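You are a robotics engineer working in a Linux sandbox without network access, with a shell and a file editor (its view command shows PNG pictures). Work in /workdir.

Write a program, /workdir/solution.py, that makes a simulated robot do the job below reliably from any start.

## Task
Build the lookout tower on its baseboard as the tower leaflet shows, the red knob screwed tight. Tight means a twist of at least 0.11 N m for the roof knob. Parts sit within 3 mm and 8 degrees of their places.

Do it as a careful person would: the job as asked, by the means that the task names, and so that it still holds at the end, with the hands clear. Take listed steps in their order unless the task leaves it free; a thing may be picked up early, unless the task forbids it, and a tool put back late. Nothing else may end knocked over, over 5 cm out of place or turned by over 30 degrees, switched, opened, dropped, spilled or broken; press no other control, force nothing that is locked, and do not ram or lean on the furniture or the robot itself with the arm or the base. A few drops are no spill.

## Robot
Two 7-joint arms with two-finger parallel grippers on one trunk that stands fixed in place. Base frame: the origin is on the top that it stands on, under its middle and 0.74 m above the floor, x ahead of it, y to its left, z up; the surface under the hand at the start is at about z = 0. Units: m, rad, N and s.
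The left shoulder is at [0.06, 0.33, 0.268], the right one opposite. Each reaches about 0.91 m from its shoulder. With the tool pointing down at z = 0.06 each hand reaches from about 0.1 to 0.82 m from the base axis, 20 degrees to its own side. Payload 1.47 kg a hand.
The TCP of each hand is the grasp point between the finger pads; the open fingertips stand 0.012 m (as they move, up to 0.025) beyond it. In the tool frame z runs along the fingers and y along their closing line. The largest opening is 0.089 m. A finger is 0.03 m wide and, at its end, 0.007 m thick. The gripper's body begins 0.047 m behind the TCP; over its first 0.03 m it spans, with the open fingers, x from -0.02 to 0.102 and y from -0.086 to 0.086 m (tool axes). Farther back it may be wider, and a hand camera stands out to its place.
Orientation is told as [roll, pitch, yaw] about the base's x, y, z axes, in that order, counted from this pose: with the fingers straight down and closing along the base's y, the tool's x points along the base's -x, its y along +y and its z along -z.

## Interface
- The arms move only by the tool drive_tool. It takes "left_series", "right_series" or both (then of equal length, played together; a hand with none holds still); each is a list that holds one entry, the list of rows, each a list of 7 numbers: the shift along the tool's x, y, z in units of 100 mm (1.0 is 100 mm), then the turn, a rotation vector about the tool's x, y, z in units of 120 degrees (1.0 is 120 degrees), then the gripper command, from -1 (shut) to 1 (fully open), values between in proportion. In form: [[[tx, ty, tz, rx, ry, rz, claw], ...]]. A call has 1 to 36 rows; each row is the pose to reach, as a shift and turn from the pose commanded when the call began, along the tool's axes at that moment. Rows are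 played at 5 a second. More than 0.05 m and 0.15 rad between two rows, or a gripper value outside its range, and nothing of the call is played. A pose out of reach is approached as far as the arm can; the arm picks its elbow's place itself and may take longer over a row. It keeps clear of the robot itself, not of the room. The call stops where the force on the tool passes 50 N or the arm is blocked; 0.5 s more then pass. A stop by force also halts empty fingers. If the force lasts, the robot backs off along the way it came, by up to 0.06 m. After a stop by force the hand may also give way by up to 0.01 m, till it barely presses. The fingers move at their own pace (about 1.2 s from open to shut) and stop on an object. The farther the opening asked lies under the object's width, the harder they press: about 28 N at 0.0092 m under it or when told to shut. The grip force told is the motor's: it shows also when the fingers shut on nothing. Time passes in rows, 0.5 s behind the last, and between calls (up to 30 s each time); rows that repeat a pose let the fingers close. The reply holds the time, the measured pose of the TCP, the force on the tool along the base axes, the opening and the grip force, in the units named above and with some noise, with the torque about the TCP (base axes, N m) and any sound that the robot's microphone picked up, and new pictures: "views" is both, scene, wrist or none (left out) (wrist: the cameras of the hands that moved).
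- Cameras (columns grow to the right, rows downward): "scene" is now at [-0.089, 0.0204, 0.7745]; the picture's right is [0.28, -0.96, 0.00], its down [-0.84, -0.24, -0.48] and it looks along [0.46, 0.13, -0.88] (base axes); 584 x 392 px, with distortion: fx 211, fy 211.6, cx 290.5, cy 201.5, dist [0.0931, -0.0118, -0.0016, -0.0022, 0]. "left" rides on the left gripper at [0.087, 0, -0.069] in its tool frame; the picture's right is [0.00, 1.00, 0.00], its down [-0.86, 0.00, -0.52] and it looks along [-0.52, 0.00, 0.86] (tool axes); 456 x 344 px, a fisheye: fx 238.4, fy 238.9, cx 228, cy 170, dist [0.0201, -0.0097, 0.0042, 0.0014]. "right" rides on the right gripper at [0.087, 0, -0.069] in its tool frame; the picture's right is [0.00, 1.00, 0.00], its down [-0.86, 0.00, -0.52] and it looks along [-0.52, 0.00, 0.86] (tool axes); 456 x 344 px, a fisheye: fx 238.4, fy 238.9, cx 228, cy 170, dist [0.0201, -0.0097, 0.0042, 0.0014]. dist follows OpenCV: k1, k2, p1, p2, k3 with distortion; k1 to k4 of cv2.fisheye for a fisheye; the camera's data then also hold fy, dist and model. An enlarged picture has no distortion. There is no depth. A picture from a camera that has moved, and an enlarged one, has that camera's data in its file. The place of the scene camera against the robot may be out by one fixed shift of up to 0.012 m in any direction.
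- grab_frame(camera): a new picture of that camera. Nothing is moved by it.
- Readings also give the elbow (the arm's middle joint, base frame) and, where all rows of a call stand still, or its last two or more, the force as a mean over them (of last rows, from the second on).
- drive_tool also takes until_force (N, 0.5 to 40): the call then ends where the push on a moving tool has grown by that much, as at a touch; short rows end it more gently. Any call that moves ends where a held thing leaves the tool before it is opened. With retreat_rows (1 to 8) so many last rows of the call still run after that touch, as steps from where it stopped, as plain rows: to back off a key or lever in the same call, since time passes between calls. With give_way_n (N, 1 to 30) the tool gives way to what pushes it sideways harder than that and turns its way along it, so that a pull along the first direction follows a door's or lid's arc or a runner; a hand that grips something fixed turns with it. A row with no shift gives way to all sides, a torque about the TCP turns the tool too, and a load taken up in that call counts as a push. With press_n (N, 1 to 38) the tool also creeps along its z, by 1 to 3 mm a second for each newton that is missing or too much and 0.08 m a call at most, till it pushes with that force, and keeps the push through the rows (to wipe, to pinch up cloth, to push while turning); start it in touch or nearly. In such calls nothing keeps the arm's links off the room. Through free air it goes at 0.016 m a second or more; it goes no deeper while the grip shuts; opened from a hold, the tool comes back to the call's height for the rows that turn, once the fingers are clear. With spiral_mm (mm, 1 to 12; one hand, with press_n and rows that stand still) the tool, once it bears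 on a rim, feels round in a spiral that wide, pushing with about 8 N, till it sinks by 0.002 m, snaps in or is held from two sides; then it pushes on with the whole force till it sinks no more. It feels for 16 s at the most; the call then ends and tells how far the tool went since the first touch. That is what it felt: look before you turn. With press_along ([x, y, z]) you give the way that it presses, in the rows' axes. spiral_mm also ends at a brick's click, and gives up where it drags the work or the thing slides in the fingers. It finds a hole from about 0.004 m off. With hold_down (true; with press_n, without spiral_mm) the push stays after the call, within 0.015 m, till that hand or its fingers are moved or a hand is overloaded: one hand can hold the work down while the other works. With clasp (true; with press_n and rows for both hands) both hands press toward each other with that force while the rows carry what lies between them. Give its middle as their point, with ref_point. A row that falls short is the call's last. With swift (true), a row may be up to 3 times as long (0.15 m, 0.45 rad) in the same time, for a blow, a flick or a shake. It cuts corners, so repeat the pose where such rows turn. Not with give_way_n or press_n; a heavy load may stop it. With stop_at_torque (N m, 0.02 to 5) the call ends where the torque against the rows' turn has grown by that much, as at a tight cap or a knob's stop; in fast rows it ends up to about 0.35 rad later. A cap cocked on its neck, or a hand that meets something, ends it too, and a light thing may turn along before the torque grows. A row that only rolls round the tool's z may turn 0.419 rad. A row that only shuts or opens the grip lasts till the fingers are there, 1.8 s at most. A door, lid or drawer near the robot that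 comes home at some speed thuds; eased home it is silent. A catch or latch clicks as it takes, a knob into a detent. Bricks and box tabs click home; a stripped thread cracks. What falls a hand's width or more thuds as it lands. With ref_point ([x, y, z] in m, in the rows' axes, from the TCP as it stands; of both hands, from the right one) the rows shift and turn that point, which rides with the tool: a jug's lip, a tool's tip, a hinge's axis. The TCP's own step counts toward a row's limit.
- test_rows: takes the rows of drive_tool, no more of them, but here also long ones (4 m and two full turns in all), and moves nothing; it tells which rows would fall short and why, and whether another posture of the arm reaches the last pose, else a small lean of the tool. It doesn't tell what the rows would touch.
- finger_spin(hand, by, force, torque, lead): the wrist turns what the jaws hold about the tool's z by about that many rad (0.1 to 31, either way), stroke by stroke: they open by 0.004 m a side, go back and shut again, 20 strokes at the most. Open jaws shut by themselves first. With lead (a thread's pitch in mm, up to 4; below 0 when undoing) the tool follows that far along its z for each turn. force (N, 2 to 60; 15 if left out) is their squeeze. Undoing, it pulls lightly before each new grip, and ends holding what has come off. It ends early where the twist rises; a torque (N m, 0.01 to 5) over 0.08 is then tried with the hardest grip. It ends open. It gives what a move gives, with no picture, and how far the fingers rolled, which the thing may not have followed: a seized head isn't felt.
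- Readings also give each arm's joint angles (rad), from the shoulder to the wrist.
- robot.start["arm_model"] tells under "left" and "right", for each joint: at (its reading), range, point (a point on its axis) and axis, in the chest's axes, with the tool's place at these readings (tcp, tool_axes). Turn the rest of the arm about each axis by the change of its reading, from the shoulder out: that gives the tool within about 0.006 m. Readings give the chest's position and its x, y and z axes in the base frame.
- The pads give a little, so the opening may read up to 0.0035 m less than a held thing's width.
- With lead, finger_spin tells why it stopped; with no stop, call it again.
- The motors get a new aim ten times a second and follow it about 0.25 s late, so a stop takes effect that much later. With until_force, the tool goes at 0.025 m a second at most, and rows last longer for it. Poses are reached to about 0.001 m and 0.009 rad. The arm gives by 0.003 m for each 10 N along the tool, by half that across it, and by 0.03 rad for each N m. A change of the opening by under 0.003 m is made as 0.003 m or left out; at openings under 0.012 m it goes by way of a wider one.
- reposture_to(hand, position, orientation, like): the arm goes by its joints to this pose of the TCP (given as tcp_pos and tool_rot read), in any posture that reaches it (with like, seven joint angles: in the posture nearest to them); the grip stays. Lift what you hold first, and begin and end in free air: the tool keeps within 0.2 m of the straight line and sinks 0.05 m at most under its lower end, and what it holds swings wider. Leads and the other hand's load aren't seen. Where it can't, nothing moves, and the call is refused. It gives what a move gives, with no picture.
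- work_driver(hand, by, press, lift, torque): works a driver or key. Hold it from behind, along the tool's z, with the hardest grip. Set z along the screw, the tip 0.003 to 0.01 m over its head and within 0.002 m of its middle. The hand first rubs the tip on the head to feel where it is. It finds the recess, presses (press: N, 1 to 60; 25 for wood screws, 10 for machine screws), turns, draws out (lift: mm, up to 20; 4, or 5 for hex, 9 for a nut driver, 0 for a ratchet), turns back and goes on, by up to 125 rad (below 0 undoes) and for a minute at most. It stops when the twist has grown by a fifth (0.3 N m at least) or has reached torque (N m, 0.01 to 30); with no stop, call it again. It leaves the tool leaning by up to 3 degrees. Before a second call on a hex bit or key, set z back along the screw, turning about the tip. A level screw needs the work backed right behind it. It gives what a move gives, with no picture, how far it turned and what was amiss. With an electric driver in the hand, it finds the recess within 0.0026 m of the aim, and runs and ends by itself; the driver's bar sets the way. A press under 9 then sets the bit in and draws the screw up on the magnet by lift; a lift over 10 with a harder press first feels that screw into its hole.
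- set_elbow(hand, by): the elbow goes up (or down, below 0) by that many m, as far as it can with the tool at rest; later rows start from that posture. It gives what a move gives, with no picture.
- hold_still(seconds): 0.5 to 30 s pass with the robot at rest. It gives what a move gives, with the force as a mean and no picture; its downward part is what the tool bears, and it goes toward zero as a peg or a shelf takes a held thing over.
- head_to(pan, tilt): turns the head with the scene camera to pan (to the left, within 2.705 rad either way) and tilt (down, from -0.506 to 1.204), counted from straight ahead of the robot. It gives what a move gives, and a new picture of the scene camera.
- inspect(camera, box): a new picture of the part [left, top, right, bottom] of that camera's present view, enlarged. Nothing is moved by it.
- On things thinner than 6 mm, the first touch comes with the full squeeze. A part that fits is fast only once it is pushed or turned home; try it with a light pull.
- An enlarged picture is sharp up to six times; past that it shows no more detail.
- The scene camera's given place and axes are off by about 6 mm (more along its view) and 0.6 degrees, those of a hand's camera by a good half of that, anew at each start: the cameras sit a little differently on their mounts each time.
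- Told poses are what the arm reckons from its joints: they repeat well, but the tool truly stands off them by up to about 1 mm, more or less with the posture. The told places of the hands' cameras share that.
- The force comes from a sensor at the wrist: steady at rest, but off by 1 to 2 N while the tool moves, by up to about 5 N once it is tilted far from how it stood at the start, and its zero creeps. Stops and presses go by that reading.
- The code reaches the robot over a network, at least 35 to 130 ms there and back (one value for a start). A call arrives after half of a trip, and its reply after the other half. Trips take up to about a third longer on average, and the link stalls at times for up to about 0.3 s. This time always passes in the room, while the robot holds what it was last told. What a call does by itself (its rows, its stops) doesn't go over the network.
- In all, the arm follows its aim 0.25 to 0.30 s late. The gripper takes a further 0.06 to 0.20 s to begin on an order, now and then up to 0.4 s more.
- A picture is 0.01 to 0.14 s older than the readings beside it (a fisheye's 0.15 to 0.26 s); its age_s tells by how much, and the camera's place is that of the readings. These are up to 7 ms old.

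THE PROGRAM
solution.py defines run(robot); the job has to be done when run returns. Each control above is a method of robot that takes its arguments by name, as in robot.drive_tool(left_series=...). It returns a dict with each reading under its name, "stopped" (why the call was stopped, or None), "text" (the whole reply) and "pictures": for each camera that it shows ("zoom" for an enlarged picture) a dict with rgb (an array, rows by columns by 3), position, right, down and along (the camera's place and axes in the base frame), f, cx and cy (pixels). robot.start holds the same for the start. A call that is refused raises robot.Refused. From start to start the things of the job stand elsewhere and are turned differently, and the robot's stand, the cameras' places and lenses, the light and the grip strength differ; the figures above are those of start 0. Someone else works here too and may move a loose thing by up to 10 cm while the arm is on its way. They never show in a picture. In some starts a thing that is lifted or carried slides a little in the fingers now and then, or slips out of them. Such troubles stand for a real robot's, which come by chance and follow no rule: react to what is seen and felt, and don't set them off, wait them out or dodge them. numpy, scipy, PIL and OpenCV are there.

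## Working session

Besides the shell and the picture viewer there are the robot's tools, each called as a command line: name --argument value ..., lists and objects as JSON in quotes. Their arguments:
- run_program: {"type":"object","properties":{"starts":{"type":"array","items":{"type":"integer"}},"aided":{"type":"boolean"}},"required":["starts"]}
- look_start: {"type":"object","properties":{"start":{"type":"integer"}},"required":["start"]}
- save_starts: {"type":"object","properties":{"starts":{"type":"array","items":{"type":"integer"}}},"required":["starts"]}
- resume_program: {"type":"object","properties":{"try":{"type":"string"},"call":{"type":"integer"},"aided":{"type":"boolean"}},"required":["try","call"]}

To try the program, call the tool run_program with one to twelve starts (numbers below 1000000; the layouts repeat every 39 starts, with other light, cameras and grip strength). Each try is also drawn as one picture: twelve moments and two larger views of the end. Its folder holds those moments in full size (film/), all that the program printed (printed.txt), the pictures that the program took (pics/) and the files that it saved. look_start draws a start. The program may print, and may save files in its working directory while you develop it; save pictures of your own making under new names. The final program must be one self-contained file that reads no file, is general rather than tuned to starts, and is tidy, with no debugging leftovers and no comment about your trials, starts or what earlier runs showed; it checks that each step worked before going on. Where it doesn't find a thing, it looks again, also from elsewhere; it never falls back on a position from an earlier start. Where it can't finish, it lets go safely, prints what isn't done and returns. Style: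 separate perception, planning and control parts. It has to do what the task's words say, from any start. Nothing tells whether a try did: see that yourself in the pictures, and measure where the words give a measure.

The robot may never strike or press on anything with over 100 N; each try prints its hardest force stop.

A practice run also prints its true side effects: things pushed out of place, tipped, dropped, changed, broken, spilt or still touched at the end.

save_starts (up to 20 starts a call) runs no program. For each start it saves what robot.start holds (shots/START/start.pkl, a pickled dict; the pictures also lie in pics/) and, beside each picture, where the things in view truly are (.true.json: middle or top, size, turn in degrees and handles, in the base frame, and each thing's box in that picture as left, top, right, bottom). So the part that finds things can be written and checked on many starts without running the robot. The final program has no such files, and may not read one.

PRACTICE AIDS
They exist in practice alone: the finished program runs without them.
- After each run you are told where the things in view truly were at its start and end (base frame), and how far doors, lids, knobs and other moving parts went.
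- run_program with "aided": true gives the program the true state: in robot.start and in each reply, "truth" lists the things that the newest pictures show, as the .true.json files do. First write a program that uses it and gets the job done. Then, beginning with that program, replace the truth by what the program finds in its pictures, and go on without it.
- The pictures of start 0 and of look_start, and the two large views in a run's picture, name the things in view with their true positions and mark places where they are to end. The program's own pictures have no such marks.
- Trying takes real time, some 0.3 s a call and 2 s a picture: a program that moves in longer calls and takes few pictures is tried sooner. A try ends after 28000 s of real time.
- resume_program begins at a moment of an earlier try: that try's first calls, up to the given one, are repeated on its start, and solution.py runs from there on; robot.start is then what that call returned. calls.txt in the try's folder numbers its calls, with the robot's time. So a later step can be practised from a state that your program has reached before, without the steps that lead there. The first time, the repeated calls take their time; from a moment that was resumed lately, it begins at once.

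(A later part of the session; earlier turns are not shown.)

```bash
cd /workdir; cat dev/p27_scan.py dev/p30_stock.py
```

```text
SURE, FAIR = 0.7, 0.52


class Scan:
    """Tries a part in very many poses against one view's edges."""

    DIRECTIONS = 8
    UNKNOWN = 0.2

    def __init__(self, view, part, tolerance, covers):
        self.view, self.part = view, part
        scale = view.scale_at(view.on_level([view.centre], 0.03)[0])
        self.masked = view.masked(covers)
        coloured = view.shows(part.colour) & ~self.masked
        strength, angle = view.edges
        strength = strength * ndimage.binary_dilation(coloured, iterations=4)
        self.maps = np.array([self._evidence(strength * (np.abs(wrap(angle - k * np.pi / self.DIRECTIONS, np.pi)) < 0.33),
                                             tolerance * scale) for k in range(self.DIRECTIONS)])
        self.maps[:, self.masked] = self.UNKNOWN
        self.maps[:, [0, -1]] = self.maps[:, :, [0, -1]] = self.UNKNOWN
        thin = part in (LADDER, LEG, KNOB)
        window = 2 * int(scale * (0.011 if thin else 0.55 * part.shape.radius)) + 1
        signs = 6 * strength if part is LADDER else coloured
        self.likeness = np.minimum(cv2.blur(signs.astype(np.float32), (window, window)) / 0.3, 1)
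        self.openness = cv2.blur((~self.masked).astype(np.float32), (window, window))
        matrix = np.array([[view.focal[0], 0, view.centre[0] + 0.5], [0, view.focal[1], view.centre[1] + 0.5], [0, 0, 1]])
        self.matrix = matrix @ view.camera[:3, :3].T

    @staticmethod
    def _evidence(strength, reach):
        """Near 1 close to an edge, less where edges lie so thick that any guess would meet one."""
        size = 2 * int(round(reach)) + 1
        near = cv2.dilate(strength.astype(np.float32), cv2.getStructuringElement(cv2.MORPH_ELLIPSE, (size, size)))
        near = cv2.GaussianBlur(near, (0, 0), 0.5 * reach)
        return near - 0.6 * cv2.blur(near, (7 * size, 7 * size))

    def hints(self, points):
        """How much it looks like the part at these points, and how far the view can tell."""
        pixels = self.view.project(points)
        weight = self.view.inside(pixels) * self.view.sample(pixels, self.openness) ** 2
        return self.view.sample(pixels, self.likeness) * weight, weight

    def scores(self, attitudes, middles):
        """The edges' evidence for each attitude with the part's middle at each of some nearby points."""
        directions, points, tangents = self.part.shape.aspects
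        centre = middles.mean(0) - self.view.eye
        aspect = (-unit(centre) @ attitudes @ directions.T).argmax(1)
        offsets, along = (np.einsum('ij,ajk,ank->ani', self.matrix, attitudes, table[aspect], optimize=True)
                          for table in (points, tangents))
        near = offsets + self.matrix @ centre
        course = along[..., :2] * near[..., 2:] - near[..., :2] * along[..., 2:]
        layer = np.round(np.arctan2(course[..., 0], -course[..., 1]) * self.DIRECTIONS / np.pi).astype(int) % self.DIRECTIONS
        spots = ((middles - self.view.eye) @ self.matrix.T).astype(np.float32)
        u, v, w = (offsets[:, None, :, k].astype(np.float32) + spots[None, :, None, k] for k in range(3))
        height, width = self.maps.shape[1:]
        w = np.maximum(w, 1e-3)
        index = np.clip(v / w, 0, height - 1).astype(np.int32) * width + np.clip(u / w, 0, width - 1).astype(np.int32)
        return self.maps.ravel().take(index + (layer * height * width).astype(np.int32)[:, None]).mean(2)


def guesses(part, scans, spots, stances, tolerance, allowed):
    """Poses in which the part may rest over the spots, the likeliest first."""
    found = []
    for stance in stances:
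        attitudes = part.attitudes(stance, tolerance)
        middles = spots - EZ * ((part.shape.corners - part.shape.middle) @ attitudes[0].T)[:, 2].min()
        votes, weights = np.swapaxes([scan.hints(middles) for scan in scans], 0, 1)
        hints = votes.sum(0) / (weights.sum(0) + min(0.4, 0.1 * len(scans)))
        chosen = np.flatnonzero(hints > 0.45)
        chosen = chosen[allowed(middles[chosen])]
        chosen = chosen[np.argsort(-hints[chosen], kind='stable')[:7000]]
        tiles = np.unique(np.floor(middles[chosen, :2] / (16 * tolerance)), axis=0, return_inverse=True)[1].ravel()
        for tile in np.unique(tiles):
            cases = chosen[tiles == tile]
            seeing = [scan for scan, weight in zip(scans, weights) if weight[cases].max() > 0.2] or scans
            scores = np.sum([scan.scores(attitudes, middles[cases]) for scan in seeing], 0) / (len(seeing) + 1)
            for k in np.argsort(-scores.max(1))[:max(3, len(attitudes) // 8)]:
                spot = middles[cases[scores[k].argmax()]]
                found.append((scores[k].max(), pose(spot - attitudes[k] @ part.shape.middle, attitudes[k])))
    kept = []
    for _, place in sorted(found, key=lambda entry: -entry[0])[:150]:
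        if all(part.mismatch(place, other) > min(4 * tolerance, 0.4 * part.shape.radius) for other in kept):
            kept.append(place)
            yield place


def coverage(part, place, views, covers):
    """The share of the part's silhouette that has its colour."""
    good = total = 0
    for view in views:
        area = view.silhouette(part.shape, place) & ~view.masked(covers)
        good, total = good + (area & view.shows(part.colour)).sum(), total + area.sum()
    return good / (total + 30)


def belief(part, place, views, covers=()):
    """How well edges and colour bear out that the part is there, from 0 to 1."""
    blur = 0.6 * MM if part.shape.radius < 0.15 else 1.5 * MM
    return support(part.shape, place, views, covers, blur) * min(1.0, coverage(part, place, views, covers) / 0.6)


def facing(views, shape, place):
    """The views that hold some of the shape."""
    return [view for view in views if view.inside(view.project(apply(place, shape.skin))).mean() > 0.1]


def search(part, views, spots, covers=(), allowed=lambda middles: np.ones(len(middles), bool)):
    """How well the views bear out the best pose over the spots, and that pose."""
    tolerance = max(3 * MM, 0.03 * part.shape.radius)
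    doubt = spread((10, 10, 0.5), (0.2, 0.2, 10)) if part.shape.radius > 0.1 else spread(10, 15)
    scans = [Scan(view, part, tolerance, covers) for view in views]
    best = (0.0, None)
    for stances in part.stances:
        for guess in itertools.islice(guesses(part, scans, spots, stances, tolerance, allowed), 8):
            near = facing(views, part.shape, guess)
            place = fit(part.shape, guess, near, (tolerance, *COARSE[1:]), doubt, covers=covers)
            before, after = (apply(trial, part.shape.corners)[:, 2].min() for trial in (guess, place))
            if after > before - 0.013:
                best = max(best, (belief(part, place, near, covers), place), key=lambda entry: entry[0])
        if best[0] > SURE:
            break
    return best


def share_showing(views, points, test):
    """For each row of points, the share of their sightings at which the test of a view's tints holds."""
    hits = total = 0.0
    for view in views:
        pixels = view.project(points)
        seen = view.inside(pixels) & view.open_to(points.reshape(-1, 3)).reshape(points.shape[:-1])
        hits = hits + (seen * view.sample(pixels, test(view).astype(np.float32))).sum(-1)
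        total = total + seen.sum(-1)
    return (hits + 0.5) / (total + 1)


def best_border(offsets, shares, inner, outer):
    """The offset at which the shares drop most clearly between the inner and the outer stretches."""
    def mean(offset, stretches):
        return np.mean([np.interp(offset + np.linspace(*stretch, 8), offsets, shares) for stretch in stretches])
    return max(np.arange(-0.06, 0.06, 0.001), key=lambda offset: mean(offset, inner) - mean(offset, outer) - 0.3 * abs(offset))


def centre_leaflet(views, place):
    """Slides a leaflet along its foot until its white margin ends where the views show it."""
    offsets = np.arange(-0.31, 0.31, 0.002)
    foot = np.stack([apply(place, np.outer(offsets, EY) + [-0.0965 + 0.36 * z, 0, z]) for z in (0.003, 0.006)], 1)
    shares = share_showing(views, foot, lambda view: view.shows('grey'))
    slide = best_border(offsets, shares, [(-0.21, -0.18), (0.18, 0.21)], [(-0.24, -0.21), (0.21, 0.24)])
    return place @ pose(EY * slide)


def find_wall(views, about):
    """The y at which the green table ends on the left."""
    offsets = np.arange(-0.09, 0.09, 0.002)
    strip = table_points(np.arange(0.0, 0.5, 0.01), about + offsets).swapaxes(0, 1)
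    return about + best_border(offsets, share_showing(views, strip, lambda view: view.shows('table')), [(-0.02, 0)], [(0, 0.02)])

FLAT = spread((10, 10, 0.05), (0.03, 0.03, 10))
IN_HAND = spread((2, 1, 1.2), (0.4, 2, 0.4))
CLEAR = 0.55


class Stocktaker:
    """Turns views into things in the world."""

    def __init__(self, world):
        self.world = world

    def spots(self, centre=None, reach=2.0, step=0.004):
        """Points on the table and the boards, all over or near one place."""
        world = self.world
        spots = table_points(np.arange(0.0, 0.66, step), np.arange(world.table_edge, world.wall, step)).reshape(-1, 3)
        if centre is not None:
            spots = spots[np.linalg.norm(spots[:, :2] - centre[:2], axis=1) < reach]
        spots[:, 2] = world.level_at(spots)
        return spots

    @staticmethod
    def calibrate(device, place, views):
        """Learns a camera's mount from views of the bare baseboard; tells how well they then agree, and its pose."""
        trials = []
        for offset in (0, -5, 5):
            device.mount = pose(EY * offset * MM)
            found = calibrate(device, BASEBOARD.shape, place, views)
            trials.append((support(BASEBOARD.shape, found, views), found, device.mount))
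            if trials[-1][0] > 0.8:
                break
        sureness, place, device.mount = max(trials, key=lambda trial: trial[0])
        return sureness, place

    def find_furniture(self, views):
        """The wall and the leaflets."""
        world = self.world
        world.wall, world.wall_doubt = find_wall(views, world.wall), 0.008
        for leaflet in world.leaflets:
            spots = self.spots(leaflet.place[:3, 3], 0.14, 0.01)
            sureness, place = search(LEAFLET, views, spots[np.abs(spots[:, 0] - 0.59) < 0.04])
            if sureness > FAIR and abs(yaw_of(place)) < 0.3:
                leaflet.place, leaflet.margin = centre_leaflet(views, place), 0.002

    def find_boards(self, views):
        """The two boards on which the parts are laid out, unless they are known and lie as before."""
        world = self.world
        for part, back in ((TRESTLE_BOARD, 0.28), (LOOKOUT_BOARD, 0.92)):
            known = [board.place for board in world.boards if board.part is part]
            if known and (len(facing(views, part.shape, known[0])) < 2 or support(part.shape, known[0], views, blur=1.5 * MM) > 0.45):
                continue
            sureness, place = search(part, views, self.spots(np.array([0.3, world.wall - back]), 0.17, 0.007) * [1, 1, 0])
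            note('board', part.name, round(sureness, 2), known and place is not None and place[:2, 3] - known[0][:2, 3])
            if sureness > FAIR:
                place = yawed([*place[:2, 3], 0], wrap(yaw_of(place) + np.pi / 2, np.pi) - np.pi / 2)
                world.boards = [board for board in world.boards if board.part is not part] + [Thing(part, place)]

    def find(self, part, views, spots, needed=FAIR):
        """Adds that part to the world if the views show one over the spots, away from the things already known."""
        world = self.world
        covers = [thing.cover for thing in world.parts if thing.part is not BASEBOARD]
        sureness, place = search(part, views, spots, covers, lambda middles: world.thing_gaps(middles, 0.0) > -0.008)
        note('find', part.name, round(sureness, 2), place is not None and (place[:3, 3], np.degrees(tilt_of(place))))
        if sureness > needed:
            world.parts.append(Thing(part, place))
            self.refine(world.parts[-1], views)

    def take_stock(self, views, spots):
        """Forgets the loose parts that are no longer where they were, and looks over the spots for all missing ones."""
        self.find_boards(views)
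        spots = np.column_stack([spots[:, :2], self.world.level_at(spots)])
        for thing in self.world.loose:
            near = facing(views, thing.part.shape, thing.place)
            if len(near) > 1 and np.linalg.norm(spots[:, :2] - thing.middle[:2], axis=1).min() < 0.01 and not self.refine(thing, near):
                self.world.parts.remove(thing)
        for part in self.world.missing:
            self.find(part, views, spots)

    def refine(self, thing, views):
        """Fits a loose part to these views, right on the level if it stands there; tells whether they bear it out."""
        shape, covers = thing.part.shape, self.world.covers(thing.middle, [thing])
        views = facing(views, shape, thing.place)
        if not in_sight(shape, thing.place, views, covers):
            return True
        place = fit(shape, thing.place, views, COARSE + FINE[2:], spread(4, 6), covers=covers)
        level = self.world.level_at(place[:3, 3])
        if tilt_of(place) < np.radians(0.6 + 0.04 / shape.radius) and abs(place[2, 3] - level) < 3 * MM:
            place = fit(shape, yawed([*place[:2, 3], level], yaw_of(place)), views, FINE, FLAT, covers=covers)
        if belief(thing.part, place, views, covers) < FAIR - 0.07:
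            return False
        corners = apply(place, shape.corners)
        thing.place = shifted(place, EZ * max(0.0, self.world.level_at(corners).min() - corners[:, 2].min()))
        return True

    def follow(self, thing, view):
        """Corrects a loose part's place by one close view; tells whether it is still about where it was."""
        shape, covers = thing.part.shape, self.world.covers(thing.middle, [thing])
        if not in_sight(shape, thing.place, [view], covers):
            return True
        place = fit(shape, thing.place, [view], COARSE, FLAT, covers=covers)
        note('follow', thing.part.name, (place[:3, 3] - thing.place[:3, 3]) / MM, round(support(shape, place, [view], covers), 2))
        if support(shape, place, [view], covers) < CLEAR - 0.07 or thing.part.mismatch(place, thing.place) > 5 * MM:
            return False
        thing.place = place
        return True

    def all_in_place(self, view, point, skip, covers=()):
        """Whether the view bears out the loose parts and the tower near the point. What it doesn't comes into doubt."""
        world, tower = self.world, self.world.tower

        def gone(shape, place, own):
            hiding = [*covers, *world.covers(apply(place, shape.middle), own + skip)]
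            if EdgeSearch(view, shape, place, 0.0, hiding).share < 0.5:
                return False
            note('around', own[0].part.name, round(support(shape, place, [view], hiding, 1.5 * MM), 2))
            return support(shape, place, [view], hiding, 1.5 * MM) < 0.4

        near = [thing for thing in world.loose if thing not in skip and np.linalg.norm(thing.middle - point) < 0.25]
        strays = [thing for thing in near if gone(thing.part.shape, thing.place, [thing])]
        for thing in strays:
            world.forget(thing)
        shifted_tower = np.linalg.norm(tower.place[:2, 3] - point[:2]) < 0.3 and gone(tower.shape, tower.place, tower.things)
        tower.in_doubt |= shifted_tower
        return not strays and not shifted_tower

    def follow_tower(self, views, covers=()):
        """Corrects the tower's place; tells whether it is still about where it was."""
        tower = self.world.tower
        shape, covers = tower.shape, [*covers, *self.world.covers(tower.place[:3, 3], tower.things)]
        if not in_sight(shape, tower.place, views, covers):
            return True
        place = fit(shape, tower.place, views, COARSE + FINE[2:], FLAT, covers=covers)
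        note('tower', (place[:3, 3] - tower.place[:3, 3]) / MM, np.degrees(wrap(yaw_of(place) - yaw_of(tower.place))), round(support(shape, place, views, covers), 2))
        if support(shape, place, views, covers) < CLEAR:
            return False
        tower.move_to(place)
        return True

    def find_tower(self, views):
        """Looks for the tower around its last place, and tells whether the views bear out a new one."""
        tower = self.world.tower
        last = tower.place
        whole = Part('tower', tower.shape, BASEBOARD.colour, 1)
        covers = self.world.covers(last[:3, 3], tower.things)
        _, place = search(whole, views, self.spots(apply(last, whole.shape.middle), 0.15) * [1, 1, 0], covers)
        if place is not None:
            tower.move_to(yawed([*place[:2, 3], 0], yaw_of(place)))
            if self.follow_tower(views):
                return True
            tower.move_to(last)
        return False

    def offset_from_seat(self, step, views):
        """How far the views show a built part off its seat: inf if it is gone, None if they cannot tell."""
        thing = self.world.tower.built[step]
        shape, covers = thing.part.shape, self.world.covers(thing.middle, [thing])
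        if not in_sight(shape, thing.place, views, covers):
            return None
        place = fit(shape, thing.place, views, COARSE + FINE[2:], spread((1, 1, 3), (1, 1, 3)), covers=covers)
        note('seat', step.label, (place[:3, 3] - thing.place[:3, 3]) / MM, round(np.degrees(tilt_of(place)), 1), round(support(shape, place, views, covers), 2))
        if support(shape, place, views, covers) < CLEAR - 0.1:
            return np.inf
        return float(np.linalg.norm(apply(place, shape.middle) - thing.middle))

    def follow_load(self, load, tool, view):
        """Corrects how a part lies in the fingers, where it can slide and swing only between the pads."""
        shape, pivot = load.thing.part.shape, load.grasp.centre
        covers = [(*cover[:2], 2 * MM) for cover in self.world.covers(tool[:3, 3])]
        if not in_sight(shape, tool @ load.in_tool, [view], covers):
            return

        def fitted(in_tool):
            place = fit(shape, tool @ in_tool, [view], COARSE + FINE[2:], IN_HAND, tool[:3, :3], covers, pivot)
            return support(shape, place, [view], covers), inverse(tool) @ place

        sureness, in_tool = fitted(load.in_tool)
        if sureness < 0.75 or load.thing.part.mismatch(in_tool, load.in_tool) > 3 * MM:
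            slides = [nudged(load.in_tool, np.array([x * MM, 0, z * MM, 0, np.radians(swing), 0]), apply(load.in_tool, pivot))
                      for x in (-8, -4, 0, 4, 8) for z in (-4, 0, 4, 8, 12) for swing in (-24, -16, -10, -5, 0, 5, 10, 16, 24)]
            slides.sort(key=lambda slide: -support(shape, tool @ slide, [view], covers, 1.5 * MM))
            best = max(map(fitted, slides[:6]), key=lambda entry: entry[0])
            if best[0] > sureness + 0.04:
                sureness, in_tool = best
        note('load', round(sureness, 2), (apply(in_tool, pivot) - apply(load.in_tool, pivot)) / MM, np.degrees(turn_vector(in_tool @ inverse(load.in_tool))))
        if sureness > (0.75 if load.thing.part.mismatch(in_tool, load.in_tool) > 3 * MM else CLEAR):
            load.grasp = load.grasp.as_held(in_tool)
```

```bash
cd /workdir; cat dev/p60_hand.py dev/load.py dev/devlog.py build.sh
```

```text
# ======================================================================================
# Control
# ======================================================================================

class Trouble(Exception):
    """Something did not go as planned."""


class Refusal(Trouble):
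    """The robot would not make a move."""


class Rig:
    """The robot and its latest readings."""

    def __init__(self, robot):
        self.robot, self.readings = robot, dict(robot.start)

    def call(self, control, **arguments):
        try:
            reply = getattr(self.robot, control)(**arguments)
        except self.robot.Refused as refusal:
            raise Refusal(f'{control} was refused: {refusal}') from None
        self.readings.update(reply)
        return reply


class Hand:
    """One arm with its gripper and its camera."""

    GIVE = 0.4 * MM

    def __init__(self, rig, world, side):
        self.rig, self.world, self.side = rig, world, side
        self.pilot, self.device = Pilot(world, side), Camera()
        self.lens = View(rig.readings['pictures'][side], self.device)
        self.lens_in_tool = inverse(self.tool) @ self.lens.told
        self.aim, self.opening = self.tool, MAX_OPENING
        self.other = self.load = self.visit = None
        self.at_rest = True

    def _reading(self, name):
        return np.array(self.rig.readings[f'{self.side}_{name}'], float)

    @property
    def tool(self):
        return pose(self._reading('tcp_pos'), Rotation.from_euler('xyz', self._reading('tool_rot')).as_matrix() @ TOOL_DOWN)

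    @property
    def joints(self):
        return self._reading('joint angles')

    @property
    def width(self):
        return float(self._reading('width'))

    @property
    def load_covers(self):
        return [(self.load.thing.part.shape, self.tool @ self.load.in_tool, 1.5 * MM)] if self.load else []

    def grips(self, grasp):
        return -4.5 * MM < self.width - grasp.width < 3 * MM

    def _move(self, control, aim, **arguments):
        """Makes a call that moves the arm and keeps track of the commanded pose; tells why it stopped, if it did."""
        stopped = self.rig.call(control, **arguments)['stopped']
        self.at_rest = False
        self.other.pilot.other_joints = self.joints
        miss = (np.inf, np.inf) if stopped or aim is None else apart(aim, self.tool)
        self.aim = aim if np.all(np.less(miss, (1.5 * MM, 0.02))) else self.tool
        if aim is not None and not stopped and np.any(np.greater(miss, (9 * MM, 0.08))):
            stopped = 'the tool fell short'
        if self.load and not self.grips(self.load.grasp):
            raise Trouble(f'the {self.load.thing.part.name} slipped out of the fingers')
        return stopped

    def _rows(self, poses):
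        claw = float(np.clip(2 * self.opening / MAX_OPENING - 1, -1, 1))
        steps = [inverse(self.aim) @ target for target in poses]
        rows = [[*map(float, step[:3, 3] * 10), *map(float, turn_vector(step) / np.radians(120)), claw] for step in steps]
        return {f'{self.side}_series': [rows]}

    def through(self, stations, step=0.02, **options):
        """Takes the tool along straight lines from station to station; tells why it stopped, if it did."""
        poses = []
        for start, end in zip([self.aim, *stations], stations):
            distance, angle = apart(start, end)
            count = int(max(distance / step, angle / 0.1)) + 1
            poses += [blend(start, end, k / count) for k in range(1, count + 1)]
        for batch in itertools.batched(poses, 30):
            stopped = self._move('drive_tool', batch[-1], **self._rows(batch), **options)
            if stopped:
                return stopped
        return None

    def feel(self, stations, step=2 * MM, near=0.0, push=4.5):
        """Goes gently through stations and tells whether it met something: twice in one place, or once near the end."""
        met = None
        for _ in range(8):
            if not self.through(stations, step, until_force=push):
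                return False
            if apart(stations[-1], self.tool)[0] < near or (met is not None and apart(met, self.tool)[0] < 1.5 * MM):
                break
            met = self.tool
            passed = np.argmin([np.dot(apart(station, met), (1, 0.1)) for station in stations])
            stations = stations[passed + 1:] or stations[-1:]
        return True

    def glide(self, stations, push=7):
        """Goes through stations where nothing should be in the way."""
        if self.feel(stations, 0.02, push=push):
            raise Trouble('the hand met something')

    def press_down(self, force, spiral_mm=0):
        """Pushes straight down from where the hand is, with spiral_mm feeling round for a way on; then eases off."""
        options = {'press_n': force, 'press_along': (self.aim[:3, :3].T @ -EZ).tolist()}
        self._move('drive_tool', None, **self._rows([self.aim] * 8), **options, **({'spiral_mm': spiral_mm} if spiral_mm else {}))
        push = self._reading('wrist_force')[2]
        if push > 3:
            self.through([shifted(self.aim, EZ * push * self.GIVE)])

    def spin(self, angle, lead, torque):
        """Turns what lies between the fingers, and tells whether the torque was reached. The fingers end open."""
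        stopped = self._move('finger_spin', None, hand=self.side, by=angle, lead=lead, torque=torque)
        self.opening = self.width
        return 'torque' in (stopped or '')

    def unscrew(self, lead):
        """Undoes what lies between the fingers, and tells whether it has come off and is held."""
        stopped = self._move('finger_spin', None, hand=self.side, by=-25.0, lead=-lead, torque=0.3)
        self.opening = self.width
        return 'off' in (stopped or '')

    def set_opening(self, opening):
        self.opening = float(np.clip(opening, 0, MAX_OPENING))
        self.through([self.aim])

    def let_go(self, opening):
        self.load = None
        self.set_opening(opening)

    def enter(self, hold):
        """Goes to the top of a hold's way down."""
        self.other.park()
        self.travel(hold.high)
        way = [shifted(hold.tool, shift) for shift in hold.way[::2]]
        if 'fall short' in self.rig.call('test_rows', **self._rows(way[::-1] + way))['text']:
            raise Trouble('the arm cannot get down there and up again')
        self.visit = hold

    def withdraw(self):
        """Leaves the hold that it visits by that hold's way up."""
        if self.visit:
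            way, rise = self.visit.way, self.aim[2, 3] - self.visit.tool[2, 3]
            here = [np.interp(rise, way[:, 2], column) for column in way.T]
            self.glide([shifted(self.aim, shift - here) for shift in way if shift[2] > rise + 2 * MM], 15)
            self.visit = None

    def travel(self, goal):
        """Goes to a posture through free air."""
        self.withdraw()
        if np.abs(goal - self.joints).max() < 0.02:
            return
        way = self.pilot.route(self.joints, goal, self.width, self.load)
        if way is None:
            raise Trouble('no free way for the arm')
        for a, b in zip([self.joints, *way], way):
            for joints in self.pilot.hops(a, b):
                self._hop(joints)

    def _hop(self, joints):
        """Goes to a nearby posture. Where the robot refuses that, the tool goes part of the way in plain rows first."""
        arm = self.pilot.arm
        tool = arm.forward(joints)[0][0]
        for share in (0.3, 0.5, 1.0):
            try:
                stopped = self._move('reposture_to', tool, hand=self.side, position=tool[:3, 3].tolist(),
                                     orientation=roll_pitch_yaw(tool[:3, :3] @ TOOL_DOWN), like=joints.tolist())
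            except Refusal:
                self.glide(list(arm.forward(self.joints + np.linspace(0, share, 9)[1:, None] * (joints - self.joints))[0]), 12)
                continue
            if stopped or np.linalg.norm(np.diff(arm.balls([self.joints, joints])[0], axis=0), axis=2).max() > 0.08:
                raise Trouble(f'the arm did not get to its posture: {stopped}')
            return

    def park(self):
        self.travel(self.pilot.parking)

    def look(self, point, radius):
        """An enlarged picture of what lies within radius of the point."""
        if not self.at_rest:
            self.rig.call('hold_still', seconds=0.5)
            self.at_rest = True
        self.lens.told = self.tool @ self.lens_in_tool
        size = np.array(self.lens.rgb.shape[1::-1])
        half = np.clip(self.lens.focal[0] * np.arctan2(radius, np.linalg.norm(point - self.lens.eye)), 38, size[1] / 2)
        centre = np.clip(self.lens.project(point), half, size - half)
        box = [int(round(edge)) for edge in (*(centre - half), *(centre + half))]
        picture = self.rig.call('inspect', camera=self.side, box=box)['pictures']['zoom']
        covers = [(gripper_shape(round(self.width / MM)), self.tool, 1.0 * MM)]
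        covers += [(links_shape(hand.pilot.arm, hand.joints), np.eye(4), 0.0) for hand in (self, self.other)]
        return View(picture, self.device, covers)

    def look_around(self, point, radius, distance, slants, count, earlier=(), aim=None):
        """Pictures of one place from up to count sides, unlike each other and the earlier eye points."""
        self.withdraw()
        self.other.park()
        joints, sights, costs = self.pilot.viewpoints(point, distance, slants, self.width, aim)
        seen = [unit(point - eye) for eye in earlier]
        views = []
        while len(views) < count and np.isfinite(costs).any():
            novelty = np.arccos(np.clip(sights @ np.transpose(seen), -1, 1)).min(1) if seen else 0.0
            best = np.argmin(costs + 0.35 * self.pilot.arm.travel(self.joints, joints) - 4 * np.minimum(novelty, 0.9))
            costs[best] = np.inf
            if self.pilot.route(self.joints, joints[best], self.width, self.load):
                self.travel(joints[best])
                views.append(self.look(point, radius))
                seen.append(sights[best])
        return views
import pickle,glob,sys,os,json,time
for _f in sorted(glob.glob('/workdir/dev/p[0-9]*.py')): exec(compile(open(_f).read(),_f,'exec'))
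def things(s):
    out={}
    for c in ('scene','left','right'):
        for t in json.load(open(f'/workdir/shots/{s%39}/pics/000_{c}.true.json'))['things']: out[(t['name'],tuple(t['centre']))]=t
    return list(out.values())
def sheet(ims,cols,out='/tmp/m.png'):
    h=max(i.shape[0] for i in ims); w=max(i.shape[1] for i in ims)
    W=np.zeros((h*-(-len(ims)//cols),w*cols,3),np.uint8)
    for k,i in enumerate(ims): W[h*(k//cols):h*(k//cols)+i.shape[0],w*(k%cols):w*(k%cols)+i.shape[1]]=i
    cv2.imwrite(out,W[:,:,::-1])
def draw(v,items,gamma=0.8,label=None,covers=()):
    im=np.ascontiguousarray((255*(v.rgb/255)**gamma).astype(np.uint8))
    for k,(S,T) in enumerate(items):
        P,_=S.edges_from(apply(inverse(T),v.eye)); W=apply(T,P); W=W[v.open_to(W,covers)]
        for u in v.project(W):
            if abs(u).max()<2000: cv2.circle(im,tuple(int(x*16) for x in u),11,[(0,255,255),(255,0,255),(255,255,0)][k%3],-1,cv2.LINE_AA,4)
    if label: cv2.putText(im,str(label),(3,12),0,0.45,(255,255,0))
    return im
class Run:
    """A saved survey run."""
        s.path=path; s.start=pickle.load(open(path+'/start.pkl','rb'))
        v=View(s.start['pictures']['scene'],Camera()); learn_table_tint(v); s.scene=v
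        s.world=World(s.start,guess_wall(v)); s.dev={h:Camera() for h in SIDES}
        s.recs=[pickle.load(open(f,'rb')) for f in sorted(glob.glob(path+'/v[0-9]*.pkl'))]
        s.views=[s.view(r) for r in s.recs]
    def view(s,r):
        covers=[(gripper_shape(round(r['width']/MM)),r['tool'],1.5*MM)]+[(links_shape(s.world.arms[h],r['joints'][h]),np.eye(4),0.0) for h in SIDES]
        v=View(r['pic'],s.dev[r['side']],covers); v.side=r['side']; return v
def runof(s,pat='*'):
    return sorted(glob.glob(f'/workdir/runs/{pat}_start{s}'))[-1]
NAMES={'tower baseboard':BASEBOARD,'tower leg':LEG,'brace frame':FRAME,'tower platform':PLATFORM,'lookout room':ROOM,'tower roof':ROOF,'roof knob':KNOB,'toy ladder':LADDER,'lookout board':LOOKOUT_BOARD,'trestle board':TRESTLE_BOARD}
def truth(R): return R.start['truth']
def tpose(t):
    p=NAMES[t['name']]; ax=turn(EZ*np.radians(t['yaw']))@turn(EX*np.radians(t['tilt'] if t['tilt']>30 else 0))
    if t['name']=='trestle board': return pose([*t['centre'][:2],0],ax)
    return pose(np.array(t['centre'])-ax@p.shape.middle,ax)
SURVEYS=sorted(glob.glob('/workdir/runs/00[89]_start*'),key=lambda p:int(p.split('start')[1]))
PARTS={p.name:p for p in (BASEBOARD,*KIT,LOOKOUT_BOARD,TRESTLE_BOARD,LEAFLET)}
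def replay(R,k):
    """View k with the mount, tint and world of its moment."""
    r=R.recs[k]; v=R.views[k]; v.device.mount=r['mount']
    if r.get('tint') is not None: v.device.table_tint=r['tint']
    elif v.device.table_tint is None: learn_table_tint([x for x in R.views if x.side==v.side][0])
    ts=[Thing(PARTS[n],P) for n,P in r['parts']]
    R.world.leaflets=[t for t in ts if t.part is LEAFLET]; R.world.boards=[t for t in ts if t.part in (LOOKOUT_BOARD,TRESTLE_BOARD)]
    R.world.parts=[t for t in ts if t.part in (BASEBOARD,*KIT)]
    return r,v
def note(*a): pass
def describe(tr):
    f=lambda h:f"{np.degrees(angle_between(h.tool[:3,2],-EZ)):.0f}°/{h.opening*1000:.0f}/{h.cost:.1f}"
    return f"{tr.thing.part.name[:5]} {tr.side[0]} {f(tr.pick)}>{f(tr.put)}{'' if tr.final else ' REST'+str(np.round(tr.put.place[:2,3],2))+'t%.0f'%np.degrees(tilt_of(tr.put.place))}"
def assemble(w):
    """Makes the tower of a replayed world from what sits on the seats."""
    w.tower=Tower([t for t in w.parts if t.part is BASEBOARD][0])
    for st in STEPS:
        for t in w.parts:
            if t.part is st.part and np.linalg.norm(t.place[:3,3]-w.tower.seat(st)[:3,3])<0.002: w.tower.built[st]=t
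    w.wall_doubt=0.008
    for l in w.leaflets: l.margin=0.002
def planner_of(w):
    P={h:Pilot(w,h) for h in SIDES}
    park={h:P[h].parking for h in SIDES}
    for h in SIDES: P[h].other_joints=park[P[h].other_side]
    return Planner(w,P)


# ---------------- dev only ----------------
import pickle, time, traceback
np.set_printoptions(precision=4, suppress=True, linewidth=200)
VIEWS = []
_look = Hand.look
def _logged_look(self, point, radius):
    v = _look(self, point, radius)
    v.tag = f'{len(VIEWS):03d}'; v.side = self.side
    rec = dict(pic=self.rig.readings['pictures']['zoom'], side=self.side, tool=self.tool, width=self.width, point=np.array(point), radius=radius,
               joints={h.side: h.joints for h in (self, self.other)}, mount=self.device.mount.copy(), tint=self.device.table_tint, t=self.rig.readings['t'], truth=self.rig.readings.get('truth'),
               load=None if self.load is None else (self.load.thing.part.name, self.load.in_tool.copy()),
               parts=[(t.part.name, t.place.copy()) for t in self.world.things])
    VIEWS.append(None)
    pickle.dump(rec, open(f'v{v.tag}.pkl', 'wb'))
    return v
Hand.look = _logged_look
LOG = open('log.txt', 'w', buffering=1)
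def _fmt(x):
    if isinstance(x, np.ndarray): return np.array2string(x, precision=3 if np.abs(x).max() < 1 and x.size == 3 and False else 2, separator=',').replace(' ', '')
    if isinstance(x, (float, np.floating)): return f'{x:.4g}'
    return str(x)
def note(*a):
    print(f'#{NCALL[0]}', *map(_fmt, a), file=LOG)
def describe(tr):
    f = lambda h: f"{np.degrees(angle_between(h.tool[:3,2],-EZ)):.0f}deg/{h.opening*1000:.0f}/{h.cost:.1f}"
    return f"{tr.thing.part.name} at {np.round(tr.thing.middle,3)} tilt {np.degrees(tilt_of(tr.thing.place)):.0f} {tr.side} {f(tr.pick)}>{f(tr.put)}{'' if tr.final else ' REST'+str(np.round(tr.put.place[:2,3],2))}"
_call = Rig.call
NCALL = [0]
def _logged_call(self, control, **a):
    NCALL[0] += 1
    try:
        r = _call(self, control, **a)
    except Trouble as e:
        print(f'  #{NCALL[0]} {control} REFUSED {e}', file=LOG); raise
    if control == 'test_rows' and 'every row' not in r['text']:
        print(f'#{NCALL[0]} TEST', r['text'][:400], _fmt(np.array(self.readings[('left' if 'left_series' in a else 'right') + '_joint angles'])), file=LOG)
    if control not in ('inspect', 'hold_still', 'grab_frame', 'test_rows'):
        side = a.get('hand') or ('left' if 'left_series' in a else 'right')
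        opts = {k: v for k, v in a.items() if k not in ('hand', 'left_series', 'right_series', 'position', 'orientation', 'like')}
        rows = len(a.get(side + '_series', [[]])[0])
        extra = [l for l in r['text'].split('\n') if l and not l.split(':')[0].startswith(('left_', 'right_', 'chest', 'head', 'left j', 'right j')) and not l.startswith('t:')]
        print(f"    .{NCALL[0]} t={r['t']} {control[:5]} {side[0]} n={rows} {opts or ''} p={r[side+'_tcp_pos']} r={r[side+'_tool_rot']} F={r[side+'_wrist_force']} T={r[side+'_ft_torque']} w={r[side+'_width']}", ' / '.join(extra)[:700], file=LOG)
    return r
Rig.call = _logged_call
_move = Hand._move
def _logged_move(self, control, aim, **a):
    try: return _move(self, control, aim, **a)
    finally:
        if aim is not None: print('        err', _fmt((self.tool[:3, 3] - aim[:3, 3]) / MM), _fmt(np.degrees(turn_vector(self.tool @ inverse(aim)))), file=LOG)
Hand._move = _logged_move
_run = run
def run(robot):
    pickle.dump(robot.start, open('start.pkl', 'wb'))
    t0 = time.process_time()
    try:
        _run(robot)
    except Exception:
        traceback.print_exc(file=LOG); print(traceback.format_exc()[-500:])
    print('calls', NCALL[0], 'pics', len(VIEWS), 'cpu', round(time.process_time() - t0))
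#!/bin/bash
# ./build.sh final | ./build.sh dev [main file]
cd /workdir
if [ "$1" = final ]; then cat dev/p[0-9]*.py > solution.py
else cat dev/p[0-9]*.py dev/devlog.py ${@:2} > solution.py; fi
python3 -c "import ast;ast.parse(open('/workdir/solution.py').read())" && wc -l solution.py
```

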